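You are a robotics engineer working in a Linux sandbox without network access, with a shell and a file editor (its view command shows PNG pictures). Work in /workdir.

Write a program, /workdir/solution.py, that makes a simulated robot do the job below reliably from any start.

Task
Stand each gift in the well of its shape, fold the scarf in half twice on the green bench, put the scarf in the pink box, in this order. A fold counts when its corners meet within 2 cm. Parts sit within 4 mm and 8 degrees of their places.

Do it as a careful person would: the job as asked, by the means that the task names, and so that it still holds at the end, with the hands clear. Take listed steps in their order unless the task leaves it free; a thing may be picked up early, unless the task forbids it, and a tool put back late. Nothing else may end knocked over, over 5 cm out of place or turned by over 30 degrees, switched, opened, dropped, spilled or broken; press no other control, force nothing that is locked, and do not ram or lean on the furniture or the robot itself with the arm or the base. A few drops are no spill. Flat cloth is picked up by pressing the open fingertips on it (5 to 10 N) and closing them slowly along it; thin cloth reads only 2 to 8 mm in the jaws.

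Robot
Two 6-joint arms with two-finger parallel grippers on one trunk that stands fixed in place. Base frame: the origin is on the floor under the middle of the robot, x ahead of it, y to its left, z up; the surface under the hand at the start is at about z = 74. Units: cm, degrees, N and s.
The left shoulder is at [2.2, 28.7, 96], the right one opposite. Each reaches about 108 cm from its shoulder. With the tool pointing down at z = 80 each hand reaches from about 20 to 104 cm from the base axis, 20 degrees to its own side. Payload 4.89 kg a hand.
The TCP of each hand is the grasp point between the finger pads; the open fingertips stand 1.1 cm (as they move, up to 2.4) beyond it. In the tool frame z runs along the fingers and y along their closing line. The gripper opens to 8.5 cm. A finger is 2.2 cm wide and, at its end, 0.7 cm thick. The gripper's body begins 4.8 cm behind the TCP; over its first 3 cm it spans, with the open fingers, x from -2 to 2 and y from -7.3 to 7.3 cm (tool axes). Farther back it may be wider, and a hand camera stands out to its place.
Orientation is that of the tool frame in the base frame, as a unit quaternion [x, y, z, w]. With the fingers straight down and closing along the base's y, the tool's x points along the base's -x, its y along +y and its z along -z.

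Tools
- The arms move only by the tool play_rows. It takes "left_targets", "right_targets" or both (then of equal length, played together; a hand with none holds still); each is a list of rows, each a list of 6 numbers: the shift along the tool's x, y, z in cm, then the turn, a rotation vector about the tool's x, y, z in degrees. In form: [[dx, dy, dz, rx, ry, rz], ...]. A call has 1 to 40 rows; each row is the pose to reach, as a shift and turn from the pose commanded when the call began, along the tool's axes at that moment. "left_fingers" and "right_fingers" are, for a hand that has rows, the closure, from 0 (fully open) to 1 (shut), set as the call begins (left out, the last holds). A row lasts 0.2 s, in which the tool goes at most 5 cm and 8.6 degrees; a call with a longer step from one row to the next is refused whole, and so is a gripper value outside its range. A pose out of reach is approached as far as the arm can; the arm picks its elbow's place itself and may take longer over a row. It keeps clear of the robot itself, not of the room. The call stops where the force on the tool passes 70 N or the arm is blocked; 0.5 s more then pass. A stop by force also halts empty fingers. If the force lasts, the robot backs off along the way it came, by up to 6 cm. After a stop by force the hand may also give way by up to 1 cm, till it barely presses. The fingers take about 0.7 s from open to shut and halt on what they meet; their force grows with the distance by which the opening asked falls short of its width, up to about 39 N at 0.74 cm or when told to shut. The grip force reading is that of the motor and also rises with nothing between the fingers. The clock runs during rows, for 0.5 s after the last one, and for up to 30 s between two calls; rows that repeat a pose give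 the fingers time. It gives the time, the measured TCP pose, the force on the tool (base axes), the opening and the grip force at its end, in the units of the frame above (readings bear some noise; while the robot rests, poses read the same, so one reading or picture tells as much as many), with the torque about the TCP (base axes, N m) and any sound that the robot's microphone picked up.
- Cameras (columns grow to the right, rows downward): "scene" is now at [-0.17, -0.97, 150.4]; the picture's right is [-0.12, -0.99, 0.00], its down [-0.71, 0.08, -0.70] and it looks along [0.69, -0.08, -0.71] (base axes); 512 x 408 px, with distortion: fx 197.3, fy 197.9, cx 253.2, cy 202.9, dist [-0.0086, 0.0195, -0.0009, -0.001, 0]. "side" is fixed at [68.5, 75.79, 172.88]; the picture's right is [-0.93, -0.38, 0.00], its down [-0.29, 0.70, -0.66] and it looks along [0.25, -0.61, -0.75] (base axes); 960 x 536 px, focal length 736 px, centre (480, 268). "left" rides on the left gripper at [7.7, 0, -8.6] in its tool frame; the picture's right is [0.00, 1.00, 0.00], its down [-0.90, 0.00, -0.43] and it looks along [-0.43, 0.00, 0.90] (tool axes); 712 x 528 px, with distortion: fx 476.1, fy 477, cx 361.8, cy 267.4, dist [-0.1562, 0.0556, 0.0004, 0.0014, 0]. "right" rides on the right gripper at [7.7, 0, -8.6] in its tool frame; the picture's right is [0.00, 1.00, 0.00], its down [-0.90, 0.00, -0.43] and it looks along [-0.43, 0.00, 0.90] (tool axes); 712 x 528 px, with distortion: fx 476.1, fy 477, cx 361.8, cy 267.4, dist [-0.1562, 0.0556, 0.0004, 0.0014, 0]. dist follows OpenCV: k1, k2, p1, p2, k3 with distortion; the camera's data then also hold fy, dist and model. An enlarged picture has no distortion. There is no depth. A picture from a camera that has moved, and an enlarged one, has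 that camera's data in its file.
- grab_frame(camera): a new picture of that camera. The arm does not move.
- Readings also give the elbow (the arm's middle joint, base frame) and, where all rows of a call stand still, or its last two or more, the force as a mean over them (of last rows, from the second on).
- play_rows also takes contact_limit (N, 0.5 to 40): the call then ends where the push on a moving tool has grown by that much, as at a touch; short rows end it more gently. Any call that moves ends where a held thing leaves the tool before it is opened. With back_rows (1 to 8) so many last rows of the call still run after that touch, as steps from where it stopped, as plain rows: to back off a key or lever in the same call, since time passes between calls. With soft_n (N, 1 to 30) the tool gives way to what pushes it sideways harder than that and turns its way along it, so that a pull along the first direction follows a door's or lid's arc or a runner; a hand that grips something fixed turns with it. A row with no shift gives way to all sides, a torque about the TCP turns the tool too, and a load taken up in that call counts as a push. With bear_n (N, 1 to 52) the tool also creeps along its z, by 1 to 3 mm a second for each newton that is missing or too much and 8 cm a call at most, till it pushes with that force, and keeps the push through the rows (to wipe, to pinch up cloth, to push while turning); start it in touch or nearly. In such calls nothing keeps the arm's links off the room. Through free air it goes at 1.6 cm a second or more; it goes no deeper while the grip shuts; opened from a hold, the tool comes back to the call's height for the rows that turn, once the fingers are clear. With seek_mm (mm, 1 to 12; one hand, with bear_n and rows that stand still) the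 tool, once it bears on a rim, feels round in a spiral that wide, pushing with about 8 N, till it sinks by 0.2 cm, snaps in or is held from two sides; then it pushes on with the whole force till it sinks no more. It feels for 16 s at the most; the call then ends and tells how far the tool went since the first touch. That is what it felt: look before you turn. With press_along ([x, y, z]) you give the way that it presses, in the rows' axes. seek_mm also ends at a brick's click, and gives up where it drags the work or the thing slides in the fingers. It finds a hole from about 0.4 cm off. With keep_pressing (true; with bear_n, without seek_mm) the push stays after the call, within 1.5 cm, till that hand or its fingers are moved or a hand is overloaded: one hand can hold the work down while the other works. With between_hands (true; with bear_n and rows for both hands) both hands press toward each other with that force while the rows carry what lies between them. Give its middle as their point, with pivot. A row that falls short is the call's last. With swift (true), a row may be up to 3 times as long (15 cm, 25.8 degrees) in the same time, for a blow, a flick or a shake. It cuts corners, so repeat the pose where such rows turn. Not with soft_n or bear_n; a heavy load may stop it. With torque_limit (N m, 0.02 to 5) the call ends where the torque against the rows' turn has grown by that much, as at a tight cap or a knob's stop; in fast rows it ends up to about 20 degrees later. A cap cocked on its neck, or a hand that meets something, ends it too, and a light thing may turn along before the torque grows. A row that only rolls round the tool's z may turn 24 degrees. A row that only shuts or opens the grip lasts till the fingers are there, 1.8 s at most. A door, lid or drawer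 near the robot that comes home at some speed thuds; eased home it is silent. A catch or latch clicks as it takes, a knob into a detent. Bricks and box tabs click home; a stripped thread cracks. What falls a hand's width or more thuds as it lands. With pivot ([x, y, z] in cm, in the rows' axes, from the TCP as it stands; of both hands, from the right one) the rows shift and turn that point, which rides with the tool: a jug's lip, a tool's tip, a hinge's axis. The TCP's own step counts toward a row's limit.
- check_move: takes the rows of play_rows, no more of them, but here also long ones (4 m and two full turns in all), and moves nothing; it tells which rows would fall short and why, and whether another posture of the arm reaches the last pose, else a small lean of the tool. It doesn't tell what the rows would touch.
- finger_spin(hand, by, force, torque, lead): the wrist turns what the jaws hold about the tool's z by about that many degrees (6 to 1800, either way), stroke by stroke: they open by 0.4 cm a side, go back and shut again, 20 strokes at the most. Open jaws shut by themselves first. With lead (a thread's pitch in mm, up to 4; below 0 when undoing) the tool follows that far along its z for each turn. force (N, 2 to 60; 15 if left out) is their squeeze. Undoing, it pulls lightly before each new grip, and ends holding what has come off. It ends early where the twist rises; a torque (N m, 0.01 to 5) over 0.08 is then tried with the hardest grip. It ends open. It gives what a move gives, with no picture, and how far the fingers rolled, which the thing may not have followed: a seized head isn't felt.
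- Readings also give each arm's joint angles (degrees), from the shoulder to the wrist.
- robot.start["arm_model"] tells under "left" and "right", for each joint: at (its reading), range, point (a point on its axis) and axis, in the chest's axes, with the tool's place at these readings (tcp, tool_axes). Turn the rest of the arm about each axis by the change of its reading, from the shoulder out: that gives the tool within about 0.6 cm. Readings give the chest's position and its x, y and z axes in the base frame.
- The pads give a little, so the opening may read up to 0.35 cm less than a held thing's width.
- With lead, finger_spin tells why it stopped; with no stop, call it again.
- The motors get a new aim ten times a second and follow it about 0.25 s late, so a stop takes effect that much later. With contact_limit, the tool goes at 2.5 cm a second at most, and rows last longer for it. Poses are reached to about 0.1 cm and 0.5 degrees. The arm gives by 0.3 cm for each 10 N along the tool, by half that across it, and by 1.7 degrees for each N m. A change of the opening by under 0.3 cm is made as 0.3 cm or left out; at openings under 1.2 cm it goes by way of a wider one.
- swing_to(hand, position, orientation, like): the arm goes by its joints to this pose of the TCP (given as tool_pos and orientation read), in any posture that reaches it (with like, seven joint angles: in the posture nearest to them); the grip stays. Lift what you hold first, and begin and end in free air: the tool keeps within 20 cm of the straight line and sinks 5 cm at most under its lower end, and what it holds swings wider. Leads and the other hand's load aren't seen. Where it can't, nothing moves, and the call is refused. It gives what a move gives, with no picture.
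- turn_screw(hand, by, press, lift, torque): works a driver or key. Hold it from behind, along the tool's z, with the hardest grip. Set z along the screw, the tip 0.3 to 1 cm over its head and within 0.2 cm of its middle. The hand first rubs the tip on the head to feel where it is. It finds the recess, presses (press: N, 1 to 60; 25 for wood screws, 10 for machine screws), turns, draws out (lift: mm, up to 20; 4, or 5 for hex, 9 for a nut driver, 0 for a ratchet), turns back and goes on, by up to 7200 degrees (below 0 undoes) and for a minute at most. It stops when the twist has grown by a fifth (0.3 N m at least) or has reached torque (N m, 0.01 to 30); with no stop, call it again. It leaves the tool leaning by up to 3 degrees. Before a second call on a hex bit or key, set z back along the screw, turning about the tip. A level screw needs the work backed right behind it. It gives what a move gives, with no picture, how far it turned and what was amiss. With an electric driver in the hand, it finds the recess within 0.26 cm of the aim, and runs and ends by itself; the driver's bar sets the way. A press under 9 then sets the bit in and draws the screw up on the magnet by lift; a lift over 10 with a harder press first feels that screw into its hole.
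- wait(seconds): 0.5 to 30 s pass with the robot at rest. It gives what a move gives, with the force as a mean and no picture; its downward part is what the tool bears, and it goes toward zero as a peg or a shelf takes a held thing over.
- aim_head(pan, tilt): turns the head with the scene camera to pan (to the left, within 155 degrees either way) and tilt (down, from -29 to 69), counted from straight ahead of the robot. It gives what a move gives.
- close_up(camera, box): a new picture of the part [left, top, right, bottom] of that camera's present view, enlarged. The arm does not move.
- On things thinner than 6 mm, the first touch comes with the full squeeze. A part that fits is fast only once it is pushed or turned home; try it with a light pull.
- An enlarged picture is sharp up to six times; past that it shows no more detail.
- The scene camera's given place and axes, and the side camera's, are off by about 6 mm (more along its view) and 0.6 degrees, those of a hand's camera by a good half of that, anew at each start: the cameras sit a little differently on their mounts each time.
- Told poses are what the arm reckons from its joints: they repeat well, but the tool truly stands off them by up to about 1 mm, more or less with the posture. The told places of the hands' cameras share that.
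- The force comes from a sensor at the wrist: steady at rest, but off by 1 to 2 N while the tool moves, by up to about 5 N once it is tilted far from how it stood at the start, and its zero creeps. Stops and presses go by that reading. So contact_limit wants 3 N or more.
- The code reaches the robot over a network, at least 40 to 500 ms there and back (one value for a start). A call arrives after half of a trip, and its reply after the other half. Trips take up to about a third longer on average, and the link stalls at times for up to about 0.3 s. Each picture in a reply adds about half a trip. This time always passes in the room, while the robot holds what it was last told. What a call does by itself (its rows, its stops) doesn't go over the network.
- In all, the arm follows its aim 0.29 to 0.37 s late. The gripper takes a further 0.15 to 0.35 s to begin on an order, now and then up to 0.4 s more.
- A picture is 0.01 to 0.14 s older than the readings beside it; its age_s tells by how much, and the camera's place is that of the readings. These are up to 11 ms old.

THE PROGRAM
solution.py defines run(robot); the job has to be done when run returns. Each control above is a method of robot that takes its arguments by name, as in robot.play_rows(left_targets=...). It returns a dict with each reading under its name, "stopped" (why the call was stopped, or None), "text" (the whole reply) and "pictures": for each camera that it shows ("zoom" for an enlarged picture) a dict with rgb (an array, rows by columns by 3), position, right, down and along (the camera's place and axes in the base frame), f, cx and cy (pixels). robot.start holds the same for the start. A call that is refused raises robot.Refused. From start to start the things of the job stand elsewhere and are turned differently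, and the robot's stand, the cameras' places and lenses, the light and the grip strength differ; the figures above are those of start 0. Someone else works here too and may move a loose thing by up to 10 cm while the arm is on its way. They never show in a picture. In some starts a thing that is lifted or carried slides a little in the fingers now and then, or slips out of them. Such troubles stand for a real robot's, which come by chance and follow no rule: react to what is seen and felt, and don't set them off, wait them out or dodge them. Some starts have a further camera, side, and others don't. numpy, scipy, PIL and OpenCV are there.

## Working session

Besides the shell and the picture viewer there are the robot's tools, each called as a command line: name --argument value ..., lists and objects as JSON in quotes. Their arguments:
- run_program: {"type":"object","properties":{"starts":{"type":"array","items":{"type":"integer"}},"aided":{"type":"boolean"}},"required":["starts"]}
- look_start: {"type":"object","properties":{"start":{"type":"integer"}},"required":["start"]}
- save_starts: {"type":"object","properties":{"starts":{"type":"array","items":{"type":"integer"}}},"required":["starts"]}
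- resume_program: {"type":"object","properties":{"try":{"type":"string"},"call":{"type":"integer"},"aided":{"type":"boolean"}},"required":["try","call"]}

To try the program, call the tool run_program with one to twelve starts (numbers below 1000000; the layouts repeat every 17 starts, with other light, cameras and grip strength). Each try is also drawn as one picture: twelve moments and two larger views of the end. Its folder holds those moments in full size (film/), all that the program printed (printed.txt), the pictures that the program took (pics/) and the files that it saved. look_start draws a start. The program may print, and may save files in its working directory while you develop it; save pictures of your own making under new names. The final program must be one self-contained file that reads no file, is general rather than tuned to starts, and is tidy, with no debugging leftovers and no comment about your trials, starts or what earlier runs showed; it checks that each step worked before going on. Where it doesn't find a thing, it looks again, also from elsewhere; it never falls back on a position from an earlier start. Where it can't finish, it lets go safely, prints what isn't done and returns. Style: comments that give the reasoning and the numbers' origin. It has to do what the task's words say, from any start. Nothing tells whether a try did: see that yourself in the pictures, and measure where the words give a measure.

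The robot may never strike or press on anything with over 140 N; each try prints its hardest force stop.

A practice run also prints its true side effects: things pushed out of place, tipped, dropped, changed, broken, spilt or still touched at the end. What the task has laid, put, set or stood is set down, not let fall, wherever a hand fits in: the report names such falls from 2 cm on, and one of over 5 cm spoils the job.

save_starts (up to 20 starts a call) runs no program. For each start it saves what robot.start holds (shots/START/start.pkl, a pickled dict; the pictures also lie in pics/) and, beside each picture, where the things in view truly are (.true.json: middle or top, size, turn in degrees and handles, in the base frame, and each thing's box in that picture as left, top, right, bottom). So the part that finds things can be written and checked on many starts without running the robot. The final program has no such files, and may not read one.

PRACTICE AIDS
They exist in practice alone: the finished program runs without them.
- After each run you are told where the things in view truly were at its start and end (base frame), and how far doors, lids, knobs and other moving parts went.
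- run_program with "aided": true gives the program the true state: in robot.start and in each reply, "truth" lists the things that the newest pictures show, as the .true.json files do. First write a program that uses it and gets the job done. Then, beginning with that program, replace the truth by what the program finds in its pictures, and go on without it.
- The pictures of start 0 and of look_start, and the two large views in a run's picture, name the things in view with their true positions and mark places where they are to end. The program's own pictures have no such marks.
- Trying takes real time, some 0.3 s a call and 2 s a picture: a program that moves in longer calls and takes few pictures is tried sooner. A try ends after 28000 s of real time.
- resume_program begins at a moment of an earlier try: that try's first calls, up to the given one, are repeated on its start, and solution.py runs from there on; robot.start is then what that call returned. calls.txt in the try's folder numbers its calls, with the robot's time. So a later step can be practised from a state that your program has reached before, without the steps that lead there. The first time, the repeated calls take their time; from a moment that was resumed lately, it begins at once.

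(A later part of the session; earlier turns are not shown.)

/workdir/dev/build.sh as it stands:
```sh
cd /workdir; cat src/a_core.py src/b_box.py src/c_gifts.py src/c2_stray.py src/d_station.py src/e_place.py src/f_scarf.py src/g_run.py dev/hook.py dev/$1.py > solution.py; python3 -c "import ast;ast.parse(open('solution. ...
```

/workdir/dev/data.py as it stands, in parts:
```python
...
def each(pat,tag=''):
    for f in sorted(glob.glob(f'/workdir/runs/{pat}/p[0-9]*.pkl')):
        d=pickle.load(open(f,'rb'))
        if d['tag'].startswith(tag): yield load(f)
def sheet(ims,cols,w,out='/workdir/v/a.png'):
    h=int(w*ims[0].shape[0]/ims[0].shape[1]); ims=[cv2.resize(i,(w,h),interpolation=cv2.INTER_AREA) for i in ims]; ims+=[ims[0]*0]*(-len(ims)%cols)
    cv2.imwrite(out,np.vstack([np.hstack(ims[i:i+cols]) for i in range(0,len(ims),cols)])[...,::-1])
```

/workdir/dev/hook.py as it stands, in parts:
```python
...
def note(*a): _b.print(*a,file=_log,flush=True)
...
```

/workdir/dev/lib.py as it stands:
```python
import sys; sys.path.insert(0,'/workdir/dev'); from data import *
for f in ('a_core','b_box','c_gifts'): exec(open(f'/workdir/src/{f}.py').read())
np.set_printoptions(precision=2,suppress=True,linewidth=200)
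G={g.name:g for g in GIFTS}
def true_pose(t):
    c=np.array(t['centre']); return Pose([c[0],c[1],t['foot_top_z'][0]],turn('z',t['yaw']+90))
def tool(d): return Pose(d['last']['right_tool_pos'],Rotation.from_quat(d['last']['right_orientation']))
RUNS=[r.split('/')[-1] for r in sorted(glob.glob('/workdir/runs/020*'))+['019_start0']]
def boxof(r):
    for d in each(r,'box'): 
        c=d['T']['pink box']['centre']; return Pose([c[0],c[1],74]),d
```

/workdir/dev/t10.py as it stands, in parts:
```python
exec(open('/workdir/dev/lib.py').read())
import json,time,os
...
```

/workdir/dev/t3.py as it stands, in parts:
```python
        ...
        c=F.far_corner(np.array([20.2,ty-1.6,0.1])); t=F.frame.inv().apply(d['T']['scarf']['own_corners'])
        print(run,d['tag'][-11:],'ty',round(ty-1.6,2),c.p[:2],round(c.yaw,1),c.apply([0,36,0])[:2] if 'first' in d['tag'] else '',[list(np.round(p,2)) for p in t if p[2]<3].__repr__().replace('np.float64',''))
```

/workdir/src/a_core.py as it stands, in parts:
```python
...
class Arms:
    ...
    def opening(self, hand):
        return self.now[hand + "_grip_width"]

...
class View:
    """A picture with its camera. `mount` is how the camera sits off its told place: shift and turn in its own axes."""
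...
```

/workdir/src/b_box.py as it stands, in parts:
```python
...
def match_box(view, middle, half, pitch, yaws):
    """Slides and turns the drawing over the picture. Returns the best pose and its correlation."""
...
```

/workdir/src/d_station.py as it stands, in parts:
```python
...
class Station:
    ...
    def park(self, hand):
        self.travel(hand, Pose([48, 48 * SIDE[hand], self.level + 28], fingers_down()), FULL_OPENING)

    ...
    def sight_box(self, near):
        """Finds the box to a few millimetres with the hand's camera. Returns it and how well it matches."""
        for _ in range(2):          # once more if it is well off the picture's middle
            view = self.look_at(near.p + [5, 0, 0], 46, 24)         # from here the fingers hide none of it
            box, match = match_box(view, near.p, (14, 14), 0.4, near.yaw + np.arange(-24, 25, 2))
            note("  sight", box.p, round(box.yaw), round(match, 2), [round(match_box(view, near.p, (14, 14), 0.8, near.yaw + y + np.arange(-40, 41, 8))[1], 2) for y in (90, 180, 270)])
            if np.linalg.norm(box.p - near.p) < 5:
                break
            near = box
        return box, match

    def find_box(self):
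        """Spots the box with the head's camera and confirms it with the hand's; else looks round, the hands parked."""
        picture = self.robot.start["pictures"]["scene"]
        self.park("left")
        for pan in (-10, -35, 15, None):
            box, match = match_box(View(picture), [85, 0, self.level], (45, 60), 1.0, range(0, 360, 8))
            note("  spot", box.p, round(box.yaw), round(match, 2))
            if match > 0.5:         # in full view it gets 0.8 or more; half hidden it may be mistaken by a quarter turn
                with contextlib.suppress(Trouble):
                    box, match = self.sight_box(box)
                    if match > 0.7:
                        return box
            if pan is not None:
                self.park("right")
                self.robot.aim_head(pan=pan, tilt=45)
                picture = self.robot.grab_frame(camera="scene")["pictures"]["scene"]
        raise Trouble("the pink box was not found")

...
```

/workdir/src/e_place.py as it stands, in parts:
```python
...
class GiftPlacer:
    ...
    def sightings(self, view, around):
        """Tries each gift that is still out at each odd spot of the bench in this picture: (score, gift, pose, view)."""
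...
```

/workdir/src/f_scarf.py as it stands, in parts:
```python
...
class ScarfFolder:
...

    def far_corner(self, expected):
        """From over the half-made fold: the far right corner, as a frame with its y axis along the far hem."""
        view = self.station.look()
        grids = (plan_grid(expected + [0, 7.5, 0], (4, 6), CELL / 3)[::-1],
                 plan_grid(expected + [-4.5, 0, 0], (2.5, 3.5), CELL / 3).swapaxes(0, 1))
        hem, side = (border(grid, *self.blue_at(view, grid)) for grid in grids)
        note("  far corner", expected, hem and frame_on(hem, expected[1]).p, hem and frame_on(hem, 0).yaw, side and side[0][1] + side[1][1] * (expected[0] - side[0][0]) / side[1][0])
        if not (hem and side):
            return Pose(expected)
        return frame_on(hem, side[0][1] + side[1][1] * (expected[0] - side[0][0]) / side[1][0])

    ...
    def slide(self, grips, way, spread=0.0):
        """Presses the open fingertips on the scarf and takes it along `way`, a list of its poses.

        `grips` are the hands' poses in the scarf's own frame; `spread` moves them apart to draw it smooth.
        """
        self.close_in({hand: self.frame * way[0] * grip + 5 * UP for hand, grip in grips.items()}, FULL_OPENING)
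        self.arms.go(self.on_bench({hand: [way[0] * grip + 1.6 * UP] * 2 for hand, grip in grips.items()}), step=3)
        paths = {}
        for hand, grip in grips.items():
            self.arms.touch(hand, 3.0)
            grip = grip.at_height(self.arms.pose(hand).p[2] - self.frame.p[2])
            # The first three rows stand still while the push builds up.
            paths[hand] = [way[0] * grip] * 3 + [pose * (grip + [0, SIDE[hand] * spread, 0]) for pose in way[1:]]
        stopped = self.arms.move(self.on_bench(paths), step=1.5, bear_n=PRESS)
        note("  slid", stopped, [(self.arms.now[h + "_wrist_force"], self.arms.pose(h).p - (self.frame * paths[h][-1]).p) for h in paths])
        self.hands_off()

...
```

run_program --starts '[2051,2048,2041,2043,2045,2049,2052,2055,2056,2046,2068,2065]' --aided true

```text
start 2051: the program ran to its end; ended at 43 s after 25 calls; force stops 0; side effects: none; picture: runs/065_start2051/film.png
truly, at the start (base frame, cm): ring box middle [68.0, -0.1, 75.5], turned 142.0 degrees; scent bottle middle [61.1, -19.2, 76.2], turned -167.0 degrees; pill box middle [61.9, 0.3, 75.2], turned 5.0 degrees; lipstick case middle [65.5, -32.0, 77.2], turned 15.0 degrees; scarf ring middle [63.2, -12.3, 75.2], turned 40.0 degrees; brooch box middle [63.7, -26.5, 75.4], turned 39.0 degrees; locket box middle [69.9, -51.5, 75.3], turned -26.0 degrees; scarf middle [80.5, 26.1, 74.1], its own corners [[60.9, 41.9, 74.0], [64.2, 6.9, 74.0], [100.0, 10.1, 74.0], [96.8, 45.4, 74.0]], 100% lying open; green bench top [92.8, -12.5, 74.0], turned -90.0 degrees; pink box top [84.0, -12.5, 74.4], turned -90.0 degrees; pink box middle [84.0, -18.5, 75.5], turned -90.0 degrees
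truly, at the end (base frame, cm): ring box middle [68.0, -0.1, 75.5], turned 142.0 degrees; scent bottle middle [61.1, -19.2, 76.2], turned -167.0 degrees; pill box middle [61.9, 0.3, 75.2], turned 5.0 degrees; lipstick case middle [65.5, -32.0, 77.2], turned 15.0 degrees; scarf ring middle [63.2, -12.3, 75.2], turned 40.0 degrees; brooch box middle [63.7, -26.5, 75.4], turned 39.0 degrees; locket box middle [69.9, -51.5, 75.3], turned -26.0 degrees; scarf middle [80.5, 26.1, 74.1], its own corners [[60.9, 41.9, 74.0], [64.2, 6.9, 74.0], [100.0, 10.1, 74.0], [96.8, 45.4, 74.0]], 100% lying open; green bench top [92.8, -12.5, 74.0], turned -90.0 degrees; pink box top [84.0, -12.5, 74.4], turned -90.0 degrees; ink pad lid middle [35.0, -66.3, 79.4], turned to -0.0 degrees (shut 0.0, open 175.0); ink pad middle [35.0, -66.4, 78.6], turned -180.0 degrees; folded teal t-shirt middle [78.6, 68.0, 79.2], turned -91.0 degrees; lot card middle [17.0, -67.0, 78.0], turned -176.0 degrees; folded teal t-shirt middle [79.3, 67.4, 77.1], turned -89.0 degrees; rubber stamp middle [37.0, -85.0, 81.9], turned -170.0 degrees
truly, parts that move: ink pad lid turns from 0 (shut) to 175 (open) degrees: -0 at the start, -0 to -0 on the way, -0 at the end

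start 2048: the program ran to its end; ended at 36 s after 19 calls; force stops 0; side effects: none; picture: runs/065_start2048/film.png
truly, at the start (base frame, cm): ring box middle [60.8, -26.5, 75.5], turned -117.0 degrees; scent bottle middle [66.5, -27.3, 76.2], turned -60.0 degrees; pill box middle [68.7, -19.9, 75.2], turned -176.0 degrees; lipstick case middle [66.9, -61.2, 77.2], turned 118.0 degrees; scarf ring middle [68.2, -46.7, 75.2], turned -15.0 degrees; brooch box middle [61.6, -49.8, 75.4], turned 92.0 degrees; locket box middle [63.2, -39.5, 75.3], turned -157.0 degrees; scarf middle [84.9, 6.7, 74.1], its own corners [[64.2, 20.9, 74.0], [70.1, -13.7, 74.0], [105.6, -7.8, 74.0], [99.7, 27.2, 74.0]], 100% lying open; green bench top [92.8, -32.5, 74.0], turned -90.0 degrees; pink box top [84.0, -32.5, 74.4], turned -90.0 degrees; pink box middle [84.0, -38.5, 75.5], turned -90.0 degrees
truly, at the end (base frame, cm): ring box middle [60.8, -26.5, 75.5], turned -117.0 degrees; scent bottle middle [66.5, -27.3, 76.2], turned -60.0 degrees; pill box middle [68.7, -19.9, 75.2], turned -176.0 degrees; lipstick case middle [66.9, -61.2, 77.2], turned 118.0 degrees; scarf ring middle [68.2, -46.7, 75.2], turned -15.0 degrees; brooch box middle [61.6, -49.8, 75.4], turned 92.0 degrees; locket box middle [63.2, -39.5, 75.3], turned -157.0 degrees; scarf middle [84.9, 6.7, 74.1], its own corners [[64.2, 20.9, 74.0], [70.1, -13.7, 74.0], [105.6, -7.8, 74.0], [99.7, 27.2, 74.0]], 100% lying open; green bench top [92.8, -32.5, 74.0], turned -90.0 degrees; pink box top [84.0, -32.5, 74.4], turned -90.0 degrees; folded teal t-shirt middle [78.6, 48.0, 79.2], turned -91.0 degrees; folded teal t-shirt middle [79.3, 47.4, 77.1], turned -89.0 degrees; folded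 teal t-shirt middle [79.2, 47.7, 75.0], turned -89.0 degrees

start 2041: the program ran to its end; ended at 39 s after 19 calls; force stops 0; side effects: none; picture: runs/065_start2041/film.png
truly, at the start (base frame, cm): ring box middle [62.0, -3.7, 75.5], turned 144.0 degrees; scent bottle middle [60.1, -14.9, 76.2], turned -123.0 degrees; pill box middle [65.7, -15.8, 75.2], turned 114.0 degrees; lipstick case middle [64.2, -24.0, 77.2], turned 21.0 degrees; scarf ring middle [66.7, -38.5, 75.2], turned -24.0 degrees; brooch box middle [78.7, -48.4, 75.4], turned -71.0 degrees; locket box middle [63.7, -32.2, 75.3], turned -20.0 degrees; scarf middle [78.0, 26.6, 74.1], its own corners [[57.7, 41.4, 74.0], [62.6, 6.6, 74.0], [98.3, 11.5, 74.0], [93.3, 46.6, 74.0]], 100% lying open; green bench top [92.7, -12.5, 74.0], turned -90.0 degrees; pink box top [84.0, -12.5, 74.4], turned -90.0 degrees; pink box middle [84.0, -18.5, 75.5], turned -90.0 degrees
truly, at the end (base frame, cm): ring box middle [62.0, -3.7, 75.5], turned 144.0 degrees; scent bottle middle [60.1, -14.9, 76.2], turned -123.0 degrees; pill box middle [65.7, -15.8, 75.2], turned 114.0 degrees; lipstick case middle [64.2, -24.0, 77.2], turned 21.0 degrees; scarf ring middle [66.7, -38.5, 75.2], turned -24.0 degrees; brooch box middle [78.7, -48.4, 75.4], turned -71.0 degrees; locket box middle [63.7, -32.2, 75.3], turned -20.0 degrees; scarf middle [78.0, 26.6, 74.1], its own corners [[57.7, 41.4, 74.0], [62.6, 6.6, 74.0], [98.3, 11.5, 74.0], [93.3, 46.6, 74.0]], 100% lying open; green bench top [92.7, -12.5, 74.0], turned -90.0 degrees; pink box top [84.0, -12.5, 74.4], turned -90.0 degrees; ink pad lid middle [35.0, -66.3, 79.4], turned to -0.0 degrees (shut 0.0, open 175.0);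 ink pad middle [35.0, -66.4, 78.6], turned 180.0 degrees; folded teal t-shirt middle [78.6, 67.9, 79.2], turned -91.0 degrees; lot card middle [17.0, -67.0, 78.0], turned -176.0 degrees; folded teal t-shirt middle [79.4, 67.3, 77.1], turned -89.0 degrees
truly, parts that move: ink pad lid turns from 0 (shut) to 175 (open) degrees: -0 at the start, -0 to -0 on the way, -0 at the end

start 2043: the program ran to its end; ended at 33 s after 19 calls; force stops 0; side effects: none; picture: runs/065_start2043/film.png
truly, at the start (base frame, cm): ring box middle [68.6, -27.8, 75.5], turned -161.0 degrees; scent bottle middle [68.8, -18.6, 76.2], turned 99.0 degrees; pill box middle [66.8, -12.3, 75.2], turned 74.0 degrees; lipstick case middle [89.1, -63.3, 77.2], turned -77.0 degrees; scarf ring middle [81.7, -55.9, 75.2], turned 116.0 degrees; brooch box middle [76.6, -67.1, 75.4], turned 72.0 degrees; locket box middle [67.1, -51.1, 75.3], turned -157.0 degrees; scarf middle [91.5, 10.9, 74.1], its own corners [[71.7, 26.4, 74.0], [75.4, -8.6, 74.0], [111.3, -4.9, 74.0], [107.5, 30.4, 74.0]], 100% lying open; green bench top [97.7, -27.5, 74.0], turned -90.0 degrees; pink box top [89.0, -27.5, 74.4], turned -90.0 degrees
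truly, at the end (base frame, cm): ring box middle [68.6, -27.8, 75.5], turned -161.0 degrees; scent bottle middle [68.8, -18.6, 76.2], turned 99.0 degrees; pill box middle [66.8, -12.3, 75.2], turned 74.0 degrees; lipstick case middle [89.1, -63.3, 77.2], turned -77.0 degrees; scarf ring middle [81.7, -55.9, 75.2], turned 116.0 degrees; brooch box middle [76.6, -67.1, 75.4], turned 72.0 degrees; locket box middle [67.1, -51.1, 75.3], turned -157.0 degrees; scarf middle [91.5, 10.9, 74.1], its own corners [[71.7, 26.4, 74.0], [75.4, -8.6, 74.0], [111.3, -4.9, 74.0], [107.5, 30.4, 74.0]], 100% lying open; green bench top [97.7, -27.5, 74.0], turned -90.0 degrees; pink box top [89.0, -27.5, 74.4], turned -90.0 degrees; ink pad lid middle [40.0, -81.3, 79.4], turned to -0.0 degrees (shut 0.0, open 175.0); ink pad middle [40.0, -81.4, 78.6], turned 180.0 degrees; folded teal t-shirt middle [83.6, 52.9, 79.2], turned -91.0 degrees; folded teal t-shirt middle [84.4, 52.3, 77.1], turned -89.0 degrees
truly, parts that move: ink pad lid turns from 0 (shut) to 175 (open) degrees: -0 at the start, -0 to -0 on the way, -0 at the end

start 2045: the program ran to its end; ended at 37 s after 19 calls; force stops 0; side effects: none; picture: runs/065_start2045/film.png
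truly, at the start (base frame, cm): ring box middle [66.8, -6.8, 75.5], turned -90.0 degrees; scent bottle middle [64.0, 1.1, 76.2], turned 151.0 degrees; pill box middle [63.1, -13.2, 75.2], turned -101.0 degrees; lipstick case middle [73.5, -41.6, 77.2], turned -36.0 degrees; scarf ring middle [59.8, -5.3, 75.2], turned 21.0 degrees; brooch box middle [63.8, -32.3, 75.4], turned 65.0 degrees; locket box middle [66.8, -24.5, 75.3], turned -111.0 degrees; scarf middle [77.8, 24.3, 74.1], its own corners [[57.8, 39.4, 74.0], [62.1, 4.5, 74.0], [97.8, 8.9, 74.0], [93.4, 44.1, 74.0]], 100% lying open; green bench top [92.7, -12.5, 74.0], turned -90.0 degrees; pink box top [84.0, -12.5, 74.4], turned -90.0 degrees; pink box middle [84.0, -18.5, 75.5], turned -90.0 degrees
truly, at the end (base frame, cm): ring box middle [66.8, -6.8, 75.5], turned -90.0 degrees; scent bottle middle [64.0, 1.1, 76.2], turned 151.0 degrees; pill box middle [63.1, -13.2, 75.2], turned -101.0 degrees; lipstick case middle [73.5, -41.6, 77.2], turned -36.0 degrees; scarf ring middle [59.8, -5.3, 75.2], turned 21.0 degrees; brooch box middle [63.8, -32.3, 75.4], turned 65.0 degrees; locket box middle [66.8, -24.5, 75.3], turned -111.0 degrees; scarf middle [77.8, 24.3, 74.1], its own corners [[57.8, 39.4, 74.0], [62.1, 4.5, 74.0], [97.8, 8.9, 74.0], [93.4, 44.1, 74.0]], 100% lying open; green bench top [92.7, -12.5, 74.0], turned -90.0 degrees; pink box top [84.0, -12.5, 74.4], turned -90.0 degrees; ink pad lid middle [35.0, -66.3, 79.4], turned to -0.0 degrees (shut 0.0, open 175.0); ink pad middle [35.0, -66.4, 78.6], turned -180.0 degrees; folded teal t-shirt middle [78.6, 68.0, 79.2], turned -91.0 degrees; folded teal t-shirt middle [79.3, 67.4, 77.1], turned -89.0 degrees; rubber stamp middle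 [37.0, -85.0, 81.9], turned -170.0 degrees
truly, parts that move: ink pad lid turns from 0 (shut) to 175 (open) degrees: -0 at the start, -0 to -0 on the way, -0 at the end

start 2049: the program ran to its end; ended at 37 s after 19 calls; force stops 0; side effects: none; picture: runs/065_start2049/film.png
truly, at the start (base frame, cm): ring box middle [64.4, -18.1, 75.5], turned 174.0 degrees; scent bottle middle [62.9, -38.3, 76.2], turned -13.0 degrees; pill box middle [60.9, -6.5, 75.2], turned 173.0 degrees; lipstick case middle [61.5, -26.1, 77.2], turned 100.0 degrees; scarf ring middle [65.7, -13.0, 75.2], turned 19.0 degrees; brooch box middle [74.1, -57.4, 75.4], turned -96.0 degrees; locket box middle [67.9, -24.7, 75.3], turned -169.0 degrees; scarf middle [85.7, 11.8, 74.1], its own corners [[65.5, 26.7, 74.0], [70.2, -8.1, 74.0], [105.9, -3.4, 74.0], [101.1, 31.8, 74.0]], 100% lying open; green bench top [92.8, -22.5, 74.0], turned -90.0 degrees; pink box top [84.0, -22.5, 74.4], turned -90.0 degrees; pink box middle [84.0, -28.5, 75.5], turned -90.0 degrees; folded teal t-shirt middle [78.6, 58.0, 79.2], turned -91.0 degrees; folded teal t-shirt middle [79.3, 57.4, 77.1], turned -89.0 degrees
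truly, at the end (base frame, cm): ring box middle [64.4, -18.1, 75.5], turned 174.0 degrees; scent bottle middle [62.9, -38.3, 76.2], turned -13.0 degrees; pill box middle [60.9, -6.5, 75.2], turned 173.0 degrees; lipstick case middle [61.5, -26.1, 77.2], turned 100.0 degrees; scarf ring middle [65.7, -13.0, 75.2], turned 19.0 degrees; brooch box middle [74.1, -57.4, 75.4], turned -96.0 degrees; locket box middle [67.9, -24.7, 75.3], turned -169.0 degrees; scarf middle [85.7, 11.8, 74.1], its own corners [[65.5, 26.7, 74.0], [70.2, -8.1, 74.0], [105.9, -3.4, 74.0], [101.1, 31.8, 74.0]], 100% lying open; green bench top [92.8, -22.5, 74.0], turned -90.0 degrees; pink box top [84.0, -22.5, 74.4], turned -90.0 degrees; ink pad lid middle [35.0, -76.3, 79.4], turned to -0.0 degrees (shut 0.0, open 175.0); ink pad middle [35.0, -76.4, 78.6], turned -180.0 degrees; folded teal t-shirt middle [78.6, 58.0, 79.2], turned -91.0 degrees; folded teal t-shirt middle [79.3, 57.4, 77.1], turned -89.0 degrees; folded teal t-shirt middle [79.2, 57.7, 75.0], turned -89.0 degrees
truly, parts that move: ink pad lid turns from 0 (shut) to 175 (open) degrees: -0 at the start, -0 to -0 on the way, -0 at the end

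start 2052: the program ran to its end; ended at 33 s after 19 calls; force stops 0; side effects: none; picture: runs/065_start2052/film.png
truly, at the start (base frame, cm): ring box middle [63.5, -5.1, 75.5], turned -117.0 degrees; scent bottle middle [68.3, -48.7, 76.2], turned -6.0 degrees; pill box middle [65.2, -13.2, 75.2], turned -168.0 degrees; lipstick case middle [63.9, -27.8, 77.2], turned 112.0 degrees; scarf ring middle [66.2, -34.1, 75.2], turned -141.0 degrees; brooch box middle [68.8, -41.2, 75.4], turned -50.0 degrees; locket box middle [63.7, -20.9, 75.3], turned 127.0 degrees; scarf middle [88.9, 22.8, 74.1], its own corners [[69.7, 39.0, 74.0], [72.1, 3.9, 74.0], [108.1, 6.3, 74.0], [105.6, 41.7, 74.0]], 100% lying open; green bench top [92.7, -12.5, 74.0], turned -90.0 degrees; pink box top [84.0, -12.5, 74.4], turned -90.0 degrees; pink box middle [84.0, -18.5, 75.5], turned -90.0 degrees
truly, at the end (base frame, cm): ring box middle [63.5, -5.1, 75.5], turned -117.0 degrees; scent bottle middle [68.3, -48.7, 76.2], turned -6.0 degrees; pill box middle [65.2, -13.2, 75.2], turned -168.0 degrees; lipstick case middle [63.9, -27.8, 77.2], turned 112.0 degrees; scarf ring middle [66.2, -34.1, 75.2], turned -141.0 degrees; brooch box middle [68.8, -41.2, 75.4], turned -50.0 degrees; locket box middle [63.7, -20.9, 75.3], turned 127.0 degrees; scarf middle [88.9, 22.8, 74.1], its own corners [[69.7, 39.0, 74.0], [72.1, 3.9, 74.0], [108.1, 6.3, 74.0], [105.6, 41.7, 74.0]], 100% lying open; green bench top [92.7, -12.5, 74.0], turned -90.0 degrees; pink box top [84.0, -12.5, 74.4], turned -90.0 degrees; ink pad lid middle [35.0, -66.3, 79.4], turned to -0.0 degrees (shut 0.0, open 175.0); ink pad middle [35.0, -66.4, 78.6], turned 180.0 degrees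; folded teal t-shirt middle [78.6, 67.9, 79.2], turned -91.0 degrees; lot card middle [17.0, -67.0, 78.0], turned -176.0 degrees; folded teal t-shirt middle [79.4, 67.3, 77.1], turned -89.0 degrees
truly, parts that move: ink pad lid turns from 0 (shut) to 175 (open) degrees: -0 at the start, -0 to -0 on the way, -0 at the end

start 2055: the program ran to its end; ended at 37 s after 19 calls; force stops 0; side effects: none; picture: runs/065_start2055/film.png
truly, at the start (base frame, cm): ring box middle [65.9, -25.6, 75.5], turned -100.0 degrees; scent bottle middle [67.2, -41.6, 76.2], turned -25.0 degrees; pill box middle [65.1, -19.4, 75.2], turned 89.0 degrees; lipstick case middle [62.1, -62.8, 77.2], turned -160.0 degrees; scarf ring middle [60.2, -24.2, 75.2], turned -157.0 degrees; brooch box middle [71.2, -62.4, 75.4], turned -141.0 degrees; locket box middle [65.0, -32.8, 75.3], turned 157.0 degrees; scarf middle [81.3, 4.7, 74.1], its own corners [[59.6, 17.4, 74.0], [68.0, -16.8, 74.0], [103.0, -8.2, 74.0], [94.5, 26.2, 74.0]], 100% lying open; green bench top [92.8, -32.5, 74.0], turned -90.0 degrees; pink box top [84.0, -32.5, 74.4], turned -90.0 degrees
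truly, at the end (base frame, cm): ring box middle [65.9, -25.6, 75.5], turned -100.0 degrees; scent bottle middle [67.2, -41.6, 76.2], turned -25.0 degrees; pill box middle [65.1, -19.4, 75.2], turned 89.0 degrees; lipstick case middle [62.1, -62.8, 77.2], turned -160.0 degrees; scarf ring middle [60.2, -24.2, 75.2], turned -157.0 degrees; brooch box middle [71.2, -62.4, 75.4], turned -141.0 degrees; locket box middle [65.0, -32.8, 75.3], turned 157.0 degrees; scarf middle [81.3, 4.7, 74.1], its own corners [[59.6, 17.4, 74.0], [68.0, -16.8, 74.0], [103.0, -8.2, 74.0], [94.5, 26.2, 74.0]], 100% lying open; green bench top [92.8, -32.5, 74.0], turned -90.0 degrees; pink box top [84.0, -32.5, 74.4], turned -90.0 degrees; folded teal t-shirt middle [78.6, 48.0, 79.2], turned -91.0 degrees; folded teal t-shirt middle [79.3, 47.4, 77.1], turned -89.0 degrees; folded teal t-shirt middle [79.2, 47.7, 75.0], turned -89.0 degrees

start 2056: the program ran to its end; ended at 33 s after 19 calls; force stops 0; side effects: none; picture: runs/065_start2056/film.png
truly, at the start (base frame, cm): ring box middle [62.1, -14.5, 75.5], turned -10.0 degrees; scent bottle middle [70.0, -62.7, 76.2], turned 110.0 degrees; pill box middle [66.6, -26.4, 75.2], turned -30.0 degrees; lipstick case middle [64.1, -47.0, 77.2], turned 109.0 degrees; scarf ring middle [68.2, -34.1, 75.2], turned 100.0 degrees; brooch box middle [71.8, -70.5, 75.4], turned 14.0 degrees; locket box middle [63.4, -40.3, 75.3], turned 168.0 degrees; scarf middle [81.2, 4.4, 74.1], its own corners [[63.4, 22.1, 74.0], [62.8, -12.7, 74.2], [98.8, -13.7, 74.0], [99.4, 21.9, 74.0]], 100% lying open; green bench top [92.7, -32.5, 74.0], turned -90.0 degrees; pink box top [84.0, -32.5, 74.4], turned -90.0 degrees
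truly, at the end (base frame, cm): ring box middle [62.1, -14.5, 75.5], turned -10.0 degrees; scent bottle middle [70.0, -62.7, 76.2], turned 110.0 degrees; pill box middle [66.6, -26.4, 75.2], turned -30.0 degrees; lipstick case middle [64.1, -47.0, 77.2], turned 109.0 degrees; scarf ring middle [68.2, -34.1, 75.2], turned 100.0 degrees; brooch box middle [71.8, -70.5, 75.4], turned 14.0 degrees; locket box middle [63.4, -40.3, 75.3], turned 168.0 degrees; scarf middle [81.2, 4.4, 74.1], its own corners [[63.4, 22.1, 74.0], [62.8, -12.7, 74.2], [98.8, -13.7, 74.0], [99.4, 21.9, 74.0]], 100% lying open; green bench top [92.7, -32.5, 74.0], turned -90.0 degrees; pink box top [84.0, -32.5, 74.4], turned -90.0 degrees; folded teal t-shirt middle [78.6, 48.0, 79.2], turned -91.0 degrees; folded teal t-shirt middle [79.3, 47.4, 77.1], turned -89.0 degrees; folded teal t-shirt middle [79.2, 47.7, 75.0], turned -89.0 degrees

start 2046: the program ran to its end; ended at 38 s after 20 calls; force stops 0; side effects: none; picture: runs/065_start2046/film.png
truly, at the start (base frame, cm): ring box middle [65.3, -10.7, 75.5], turned 174.0 degrees; scent bottle middle [70.2, -31.9, 76.2], turned -101.0 degrees; pill box middle [67.3, 0.8, 75.2], turned -22.0 degrees; lipstick case middle [85.9, -52.0, 77.2], turned -56.0 degrees; scarf ring middle [71.1, -17.8, 75.2], turned -174.0 degrees; brooch box middle [69.2, -24.6, 75.4], turned -159.0 degrees; locket box middle [71.6, -12.8, 75.3], turned 158.0 degrees; scarf middle [90.9, 19.1, 74.1], its own corners [[72.3, 36.0, 74.0], [73.5, 0.8, 74.0], [109.5, 2.0, 74.0], [108.2, 37.4, 74.0]], 100% lying open; green bench top [97.8, -17.5, 74.0], turned -90.0 degrees; pink box top [89.0, -17.5, 74.4], turned -90.0 degrees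; pink box middle [89.0, -23.5, 75.5], turned -90.0 degrees
truly, at the end (base frame, cm): ring box middle [65.3, -10.7, 75.5], turned 174.0 degrees; scent bottle middle [70.2, -31.9, 76.2], turned -101.0 degrees; pill box middle [67.3, 0.8, 75.2], turned -22.0 degrees; lipstick case middle [85.9, -52.0, 77.2], turned -56.0 degrees; scarf ring middle [71.1, -17.8, 75.2], turned -174.0 degrees; brooch box middle [69.2, -24.6, 75.4], turned -159.0 degrees; locket box middle [71.6, -12.8, 75.3], turned 158.0 degrees; scarf middle [90.9, 19.1, 74.1], its own corners [[72.3, 36.0, 74.0], [73.5, 0.8, 74.0], [109.5, 2.0, 74.0], [108.2, 37.4, 74.0]], 100% lying open; green bench top [97.8, -17.5, 74.0], turned -90.0 degrees; pink box top [89.0, -17.5, 74.4], turned -90.0 degrees; ink pad lid middle [40.0, -71.3, 79.4], turned to -0.0 degrees (shut 0.0, open 175.0); ink pad middle [40.0, -71.4, 78.6], turned -180.0 degrees; lot card middle [22.0, -72.0, 78.0], turned -176.0 degrees; folded teal t-shirt middle [83.6, 63.0, 79.2], turned -91.0 degrees
truly, parts that move: ink pad lid turns from 0 (shut) to 175 (open) degrees: -0 at the start, -0 to -0 on the way, -0 at the end

start 2068: the program ran to its end; ended at 39 s after 25 calls; force stops 0; side effects: none; picture: runs/065_start2068/film.png
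truly, at the start (base frame, cm): ring box middle [68.0, -0.1, 75.5], turned 142.0 degrees; scent bottle middle [61.1, -19.2, 76.2], turned -167.0 degrees; pill box middle [61.9, 0.2, 75.2], turned 5.0 degrees; lipstick case middle [65.5, -32.1, 77.2], turned 15.0 degrees; scarf ring middle [63.2, -12.4, 75.2], turned 40.0 degrees; brooch box middle [63.7, -26.6, 75.4], turned 39.0 degrees; locket box middle [69.8, -51.5, 75.3], turned -26.0 degrees; scarf middle [80.5, 26.1, 74.1], its own corners [[61.0, 41.8, 74.0], [64.2, 6.8, 74.0], [100.0, 10.1, 74.0], [96.8, 45.4, 74.0]], 100% lying open; green bench top [92.7, -12.5, 74.0], turned -90.0 degrees; pink box top [84.0, -12.5, 74.4], turned -90.0 degrees; pink box middle [84.0, -18.5, 75.5], turned -90.0 degrees
truly, at the end (base frame, cm): ring box middle [68.0, -0.1, 75.5], turned 142.0 degrees; scent bottle middle [61.1, -19.2, 76.2], turned -167.0 degrees; pill box middle [61.9, 0.2, 75.2], turned 5.0 degrees; lipstick case middle [65.5, -32.1, 77.2], turned 15.0 degrees; scarf ring middle [63.2, -12.4, 75.2], turned 40.0 degrees; brooch box middle [63.7, -26.6, 75.4], turned 39.0 degrees; locket box middle [69.8, -51.5, 75.3], turned -26.0 degrees; scarf middle [80.5, 26.1, 74.1], its own corners [[61.0, 41.8, 74.0], [64.2, 6.8, 74.0], [100.0, 10.1, 74.0], [96.8, 45.4, 74.0]], 100% lying open; green bench top [92.7, -12.5, 74.0], turned -90.0 degrees; pink box top [84.0, -12.5, 74.4], turned -90.0 degrees; ink pad lid middle [35.0, -66.3, 79.4], turned to -0.0 degrees (shut 0.0, open 175.0); ink pad middle [35.0, -66.4, 78.6], turned 180.0 degrees; folded teal t-shirt middle [78.6, 67.9, 79.2], turned -91.0 degrees; lot card middle [17.0, -67.0, 78.0], turned -176.0 degrees; rubber stamp middle [37.0,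 -85.0, 81.9], turned -170.0 degrees; folded teal t-shirt middle [79.4, 67.3, 77.1], turned -89.0 degrees
truly, parts that move: ink pad lid turns from 0 (shut) to 175 (open) degrees: -0 at the start, -0 to -0 on the way, -0 at the end

start 2065: the program ran to its end; ended at 34 s after 19 calls; force stops 0; side effects: none; picture: runs/065_start2065/film.png
truly, at the start (base frame, cm): ring box middle [60.8, -26.5, 75.5], turned -117.0 degrees; scent bottle middle [66.5, -27.3, 76.2], turned -60.0 degrees; pill box middle [68.7, -19.9, 75.2], turned -176.0 degrees; lipstick case middle [66.9, -61.2, 77.2], turned 118.0 degrees; scarf ring middle [68.2, -46.7, 75.2], turned -15.0 degrees; brooch box middle [61.6, -49.8, 75.4], turned 92.0 degrees; locket box middle [63.2, -39.5, 75.3], turned -157.0 degrees; scarf middle [84.9, 6.7, 74.1], its own corners [[64.2, 20.9, 74.0], [70.1, -13.7, 74.0], [105.6, -7.8, 74.0], [99.7, 27.2, 74.0]], 100% lying open; green bench top [92.8, -32.5, 74.0], turned -90.0 degrees; pink box top [84.0, -32.5, 74.4], turned -90.0 degrees
truly, at the end (base frame, cm): ring box middle [60.8, -26.5, 75.5], turned -117.0 degrees; scent bottle middle [66.5, -27.3, 76.2], turned -60.0 degrees; pill box middle [68.7, -19.9, 75.2], turned -176.0 degrees; lipstick case middle [66.9, -61.2, 77.2], turned 118.0 degrees; scarf ring middle [68.2, -46.7, 75.2], turned -15.0 degrees; brooch box middle [61.6, -49.8, 75.4], turned 92.0 degrees; locket box middle [63.2, -39.5, 75.3], turned -157.0 degrees; scarf middle [84.9, 6.7, 74.1], its own corners [[64.2, 20.9, 74.0], [70.1, -13.7, 74.0], [105.6, -7.8, 74.0], [99.7, 27.2, 74.0]], 100% lying open; green bench top [92.8, -32.5, 74.0], turned -90.0 degrees; pink box top [84.0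, -32.5, 74.4], turned -90.0 degrees; folded teal t-shirt middle [78.6, 48.0, 79.2], turned -91.0 degrees; folded teal t-shirt middle [79.3, 47.4, 77.1], turned -89.0 degrees; folded teal t-shirt middle [79.2, 47.7, 75.0], turned -89.0 degrees
```

```bash
cd /workdir; for r in runs/065*; do echo == $r; cat $r/log.txt | sed 's/np.float64//g; s/array//g' | cut -c1-170; done
```

```text
== runs/065_start2041
  spot [ 85. -17.  74.] 0 0.82
  sight [ 84.2 -18.2  74. ] 0 0.85 [0.48, 0.67, 0.58]
cal [ 83.96 -18.43  73.98] -0.01969573140375928 [-0.14  0.12  0.3  -0.06  0.01  0.31] 0.9872881355932204 73.98
parked [ 85.   -17.    73.98] 0.0 0.82
== runs/065_start2043
  spot [ 90. -35.  74.] 0 0.83
  sight [ 88.8 -33.8  74. ] 0 0.81 [0.46, 0.62, 0.46]
cal [ 88.93 -33.36  74.01] 0.10719950861189571 [ 0.2   0.09 -0.03  0.31 -0.04  0.01] 0.9809322033898306 74.01
parked [ 90.   -35.    74.01] 0.0 0.83
== runs/065_start2045
  spot [ 85. -19.  74.] 0 0.71
  sight [ 84.6 -18.2  74. ] 0 0.84 [0.49, 0.63, 0.5]
cal [ 84.01 -18.52  74.08] 0.09131407927643229 [-0.44 -0.19  0.18 -0.27  0.03  0.09] 0.9947033898305084 74.08
parked [ 85.   -20.    74.08] 0.0 0.8
== runs/065_start2046
  spot [ 90. -24.  74.] 0 0.82
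  sight [ 88.8 -23.6  74. ] 0 0.81 [0.47, 0.64, 0.52]
cal [ 88.98 -23.38  73.99] 0.11204149718361092 [-0.07 -0.01 -0.13  0.27 -0.09 -0.08] 0.9830508474576272 73.99
parked [ 90.   -24.    73.99] 0.0 0.83
== runs/065_start2048
  spot [ 87. -38.  74.] 0 0.56
  sight [ 83.4 -38.   74. ] 0 0.84 [0.5, 0.66, 0.58]
cal [ 83.98 -38.41  73.92] -0.18596892040610571 [-0.07  0.2   0.17  0.45  0.4   0.06] 0.9798728813559322 73.92
parked [ 87.   -38.    73.92] 0.0 0.83
== runs/065_start2049
  spot [ 84. -28.  74.] 0 0.83
  sight [ 84.  -28.8  74. ] 0 0.81 [0.46, 0.65, 0.47]
cal [ 83.92 -28.41  73.97] -0.11131284237011937 [-0.02 -0.16 -0.2   0.54 -0.29 -0.18] 0.9841101694915254 73.97
parked [ 84.   -28.    73.97] 0.0 0.83
== runs/065_start2051
  spot [ 78.39 -11.24  74.  ] -88 0.56
  sight [ 79.16 -12.07  74.  ] -92 0.52 [0.69, 0.47, 0.54]
  spot [ 84. -19.  74.] 0 0.81
  sight [ 84.4 -19.   74. ] 0 0.81 [0.48, 0.64, 0.54]
cal [ 84.08 -18.41  73.97] 0.00039466056861872125 [ 0.22 -0.16  0.84  0.03 -0.19  0.18] 0.9883474576271186 73.97
parked [ 84.   -19.    73.97] 0.0 0.81
== runs/065_start2052
  spot [ 85. -19.  74.] 0 0.62
  sight [ 83.8 -18.6  74. ] 0 0.87 [0.48, 0.68, 0.47]
cal [ 84.04 -18.56  73.97] -0.013715813047408583 [-0.26  0.07  0.54  0.31 -0.45 -0.11] 0.9872881355932204 73.97
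parked [ 85.   -19.    73.97] 0.0 0.83
== runs/065_start2055
  spot [ 83. -38.  74.] 0 0.8
  sight [ 84.2 -38.4  74. ] 0 0.82 [0.49, 0.62, 0.54]
cal [ 84.1  -38.35  74.  ] -0.003725081040703425 [ 0.03 -0.11  0.6   0.17 -0.01 -0.26] 0.9851694915254238 74.0
parked [ 83. -38.  74.] 0.0 0.81
== runs/065_start2056
  spot [ 84. -39.  74.] 0 0.84
  sight [ 84.  -38.2  74. ] 0 0.82 [0.45, 0.66, 0.55]
cal [ 83.96 -38.47  74.07] 0.16870288618643026 [-0.01  0.09 -0.12  0.17  0.08  0.04] 0.9798728813559322 74.07
parked [ 84.   -39.    74.07] 0.0 0.84
== runs/065_start2065
  spot [ 83. -38.  74.] 0 0.79
  sight [ 83.8 -38.4  74. ] 0 0.8 [0.48, 0.65, 0.51]
cal [ 84.02 -38.47  73.81] -0.01126081514713684 [-0.02  0.06 -0.33  0.35 -0.03  0.24] 0.9830508474576272 73.81
parked [ 84.   -38.    73.81] 0.0 0.81
== runs/065_start2068
  spot [ 80.66 -12.62  74.  ] -96 0.63
  sight [ 78.67 -12.15  74.  ] -92 0.51 [0.73, 0.45, 0.6]
  spot [ 85. -20.  74.] 0 0.8
  sight [ 84.2 -18.4  74. ] 0 0.84 [0.44, 0.69, 0.56]
cal [ 84.05 -18.47  73.94] -0.14433285683854372 [ 0.26 -0.1   0.08  0.22  0.18 -0.17] 0.9872881355932204 73.94
parked [ 85.   -20.    73.94] 0.0 0.8
```

```bash
cd /workdir && python3 - <<'E'
p='src/d_station.py'; s=open(p).read()
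old=s[s.index('        picture = self.robot.start["pictures"]["scene"]'):s.index("            if pan is not None:")]
new='''        picture, sightings = self.robot.start["pictures"]["scene"], []
        self.park("left")
        for pan in (-10, -35, 15, None):
            box, match = match_box(View(picture), [85, 0, self.level], (45, 60), 1.0, range(0, 360, 8))
            note("  spot", box.p, round(box.yaw), round(match, 2))
            if match > 0.5:
                with contextlib.suppress(Trouble):
                    sightings.append(self.sight_box(box))
            # In full view it matches by 0.8 or more; mistaken by a quarter or half turn, by 0.7 at most.
            box, match = max(sightings, key=lambda sighting: sighting[1], default=(None, 0))
            if match > (0.55 if pan is None else 0.75):
                return box
'''
s=s.replace(old,new)
s=s.replace(", [round(match_box(view, near.p, (14, 14), 0.8, near.yaw + y + np.arange(-40, 41, 8))[1], 2) for y in (90, 180, 270)])",")")
open(p,'w').write(s)
E
python3 - <<'E'
exec(open('/workdir/dev/lib.py').read())
ims=[]
for r in ('064_start2042','064_start2044','058_start1773','064_start2048','064_start2053','064_start2040'):
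    L=list(each(r,'far_corner')); d=L[-1]; l=d['last']
    e=[x for x in open(f'/workdir/runs/{r}/log.txt') if x.startswith('edge')][-1].split(); o=np.array([float(e[1])-.075,float(e[2]),d['bench']])
    print(r,d['call'],[(np.array(l[h+'_tool_pos'])-o,l[h+'_grip_width'],l[h+'_wrist_force']) for h in ('left','right')])
    im=d['pic']['rgb'].copy(); cv2.putText(im,r,(10,25),0,.7,(255,255,0),2); ims.append(im)
sheet(ims,3,620)
E
```

```text
064_start2042 277 [(array([ 3.72, 29.87, 15.75]), 0.17, [-0.9, -0.4, -1.0]), (array([ 3.72, 14.31, 15.79]), 0.17, [-0.2, -0.6, -0.4])]
064_start2044 300 [(array([ 3.72, 30.21, 15.65]), 0.16, [-0.2, 0.4, 0.9]), (array([ 3.74, 14.88, 15.65]), 0.16, [-1.0, -0.5, 1.1])]
058_start1773 313 [(array([ 3.66, 30.16, 15.64]), 0.15, [0.0, -0.5, -0.4]), (array([ 3.67, 14.46, 15.69]), 0.15, [0.8, -1.1, 0.7])]
064_start2048 306 [(array([ 3.67, 29.93, 15.78]), 0.16, [0.0, -0.4, 0.4]), (array([ 3.71, 14.38, 15.69]), 0.16, [1.5, 1.5, 0.3])]
064_start2053 342 [(array([ 3.7 , 30.05, 15.76]), 0.15, [-1.0, -0.2, -0.5]), (array([ 3.73, 14.43, 15.67]), 0.15, [0.2, -1.4, -0.9])]
064_start2040 275 [(array([ 3.72, 30.11, 15.65]), 0.16, [-0.5, -0.6, 0.4]), (array([ 3.68, 14.57, 15.64]), 0.16, [0.3, -0.4, 0.1])]
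```

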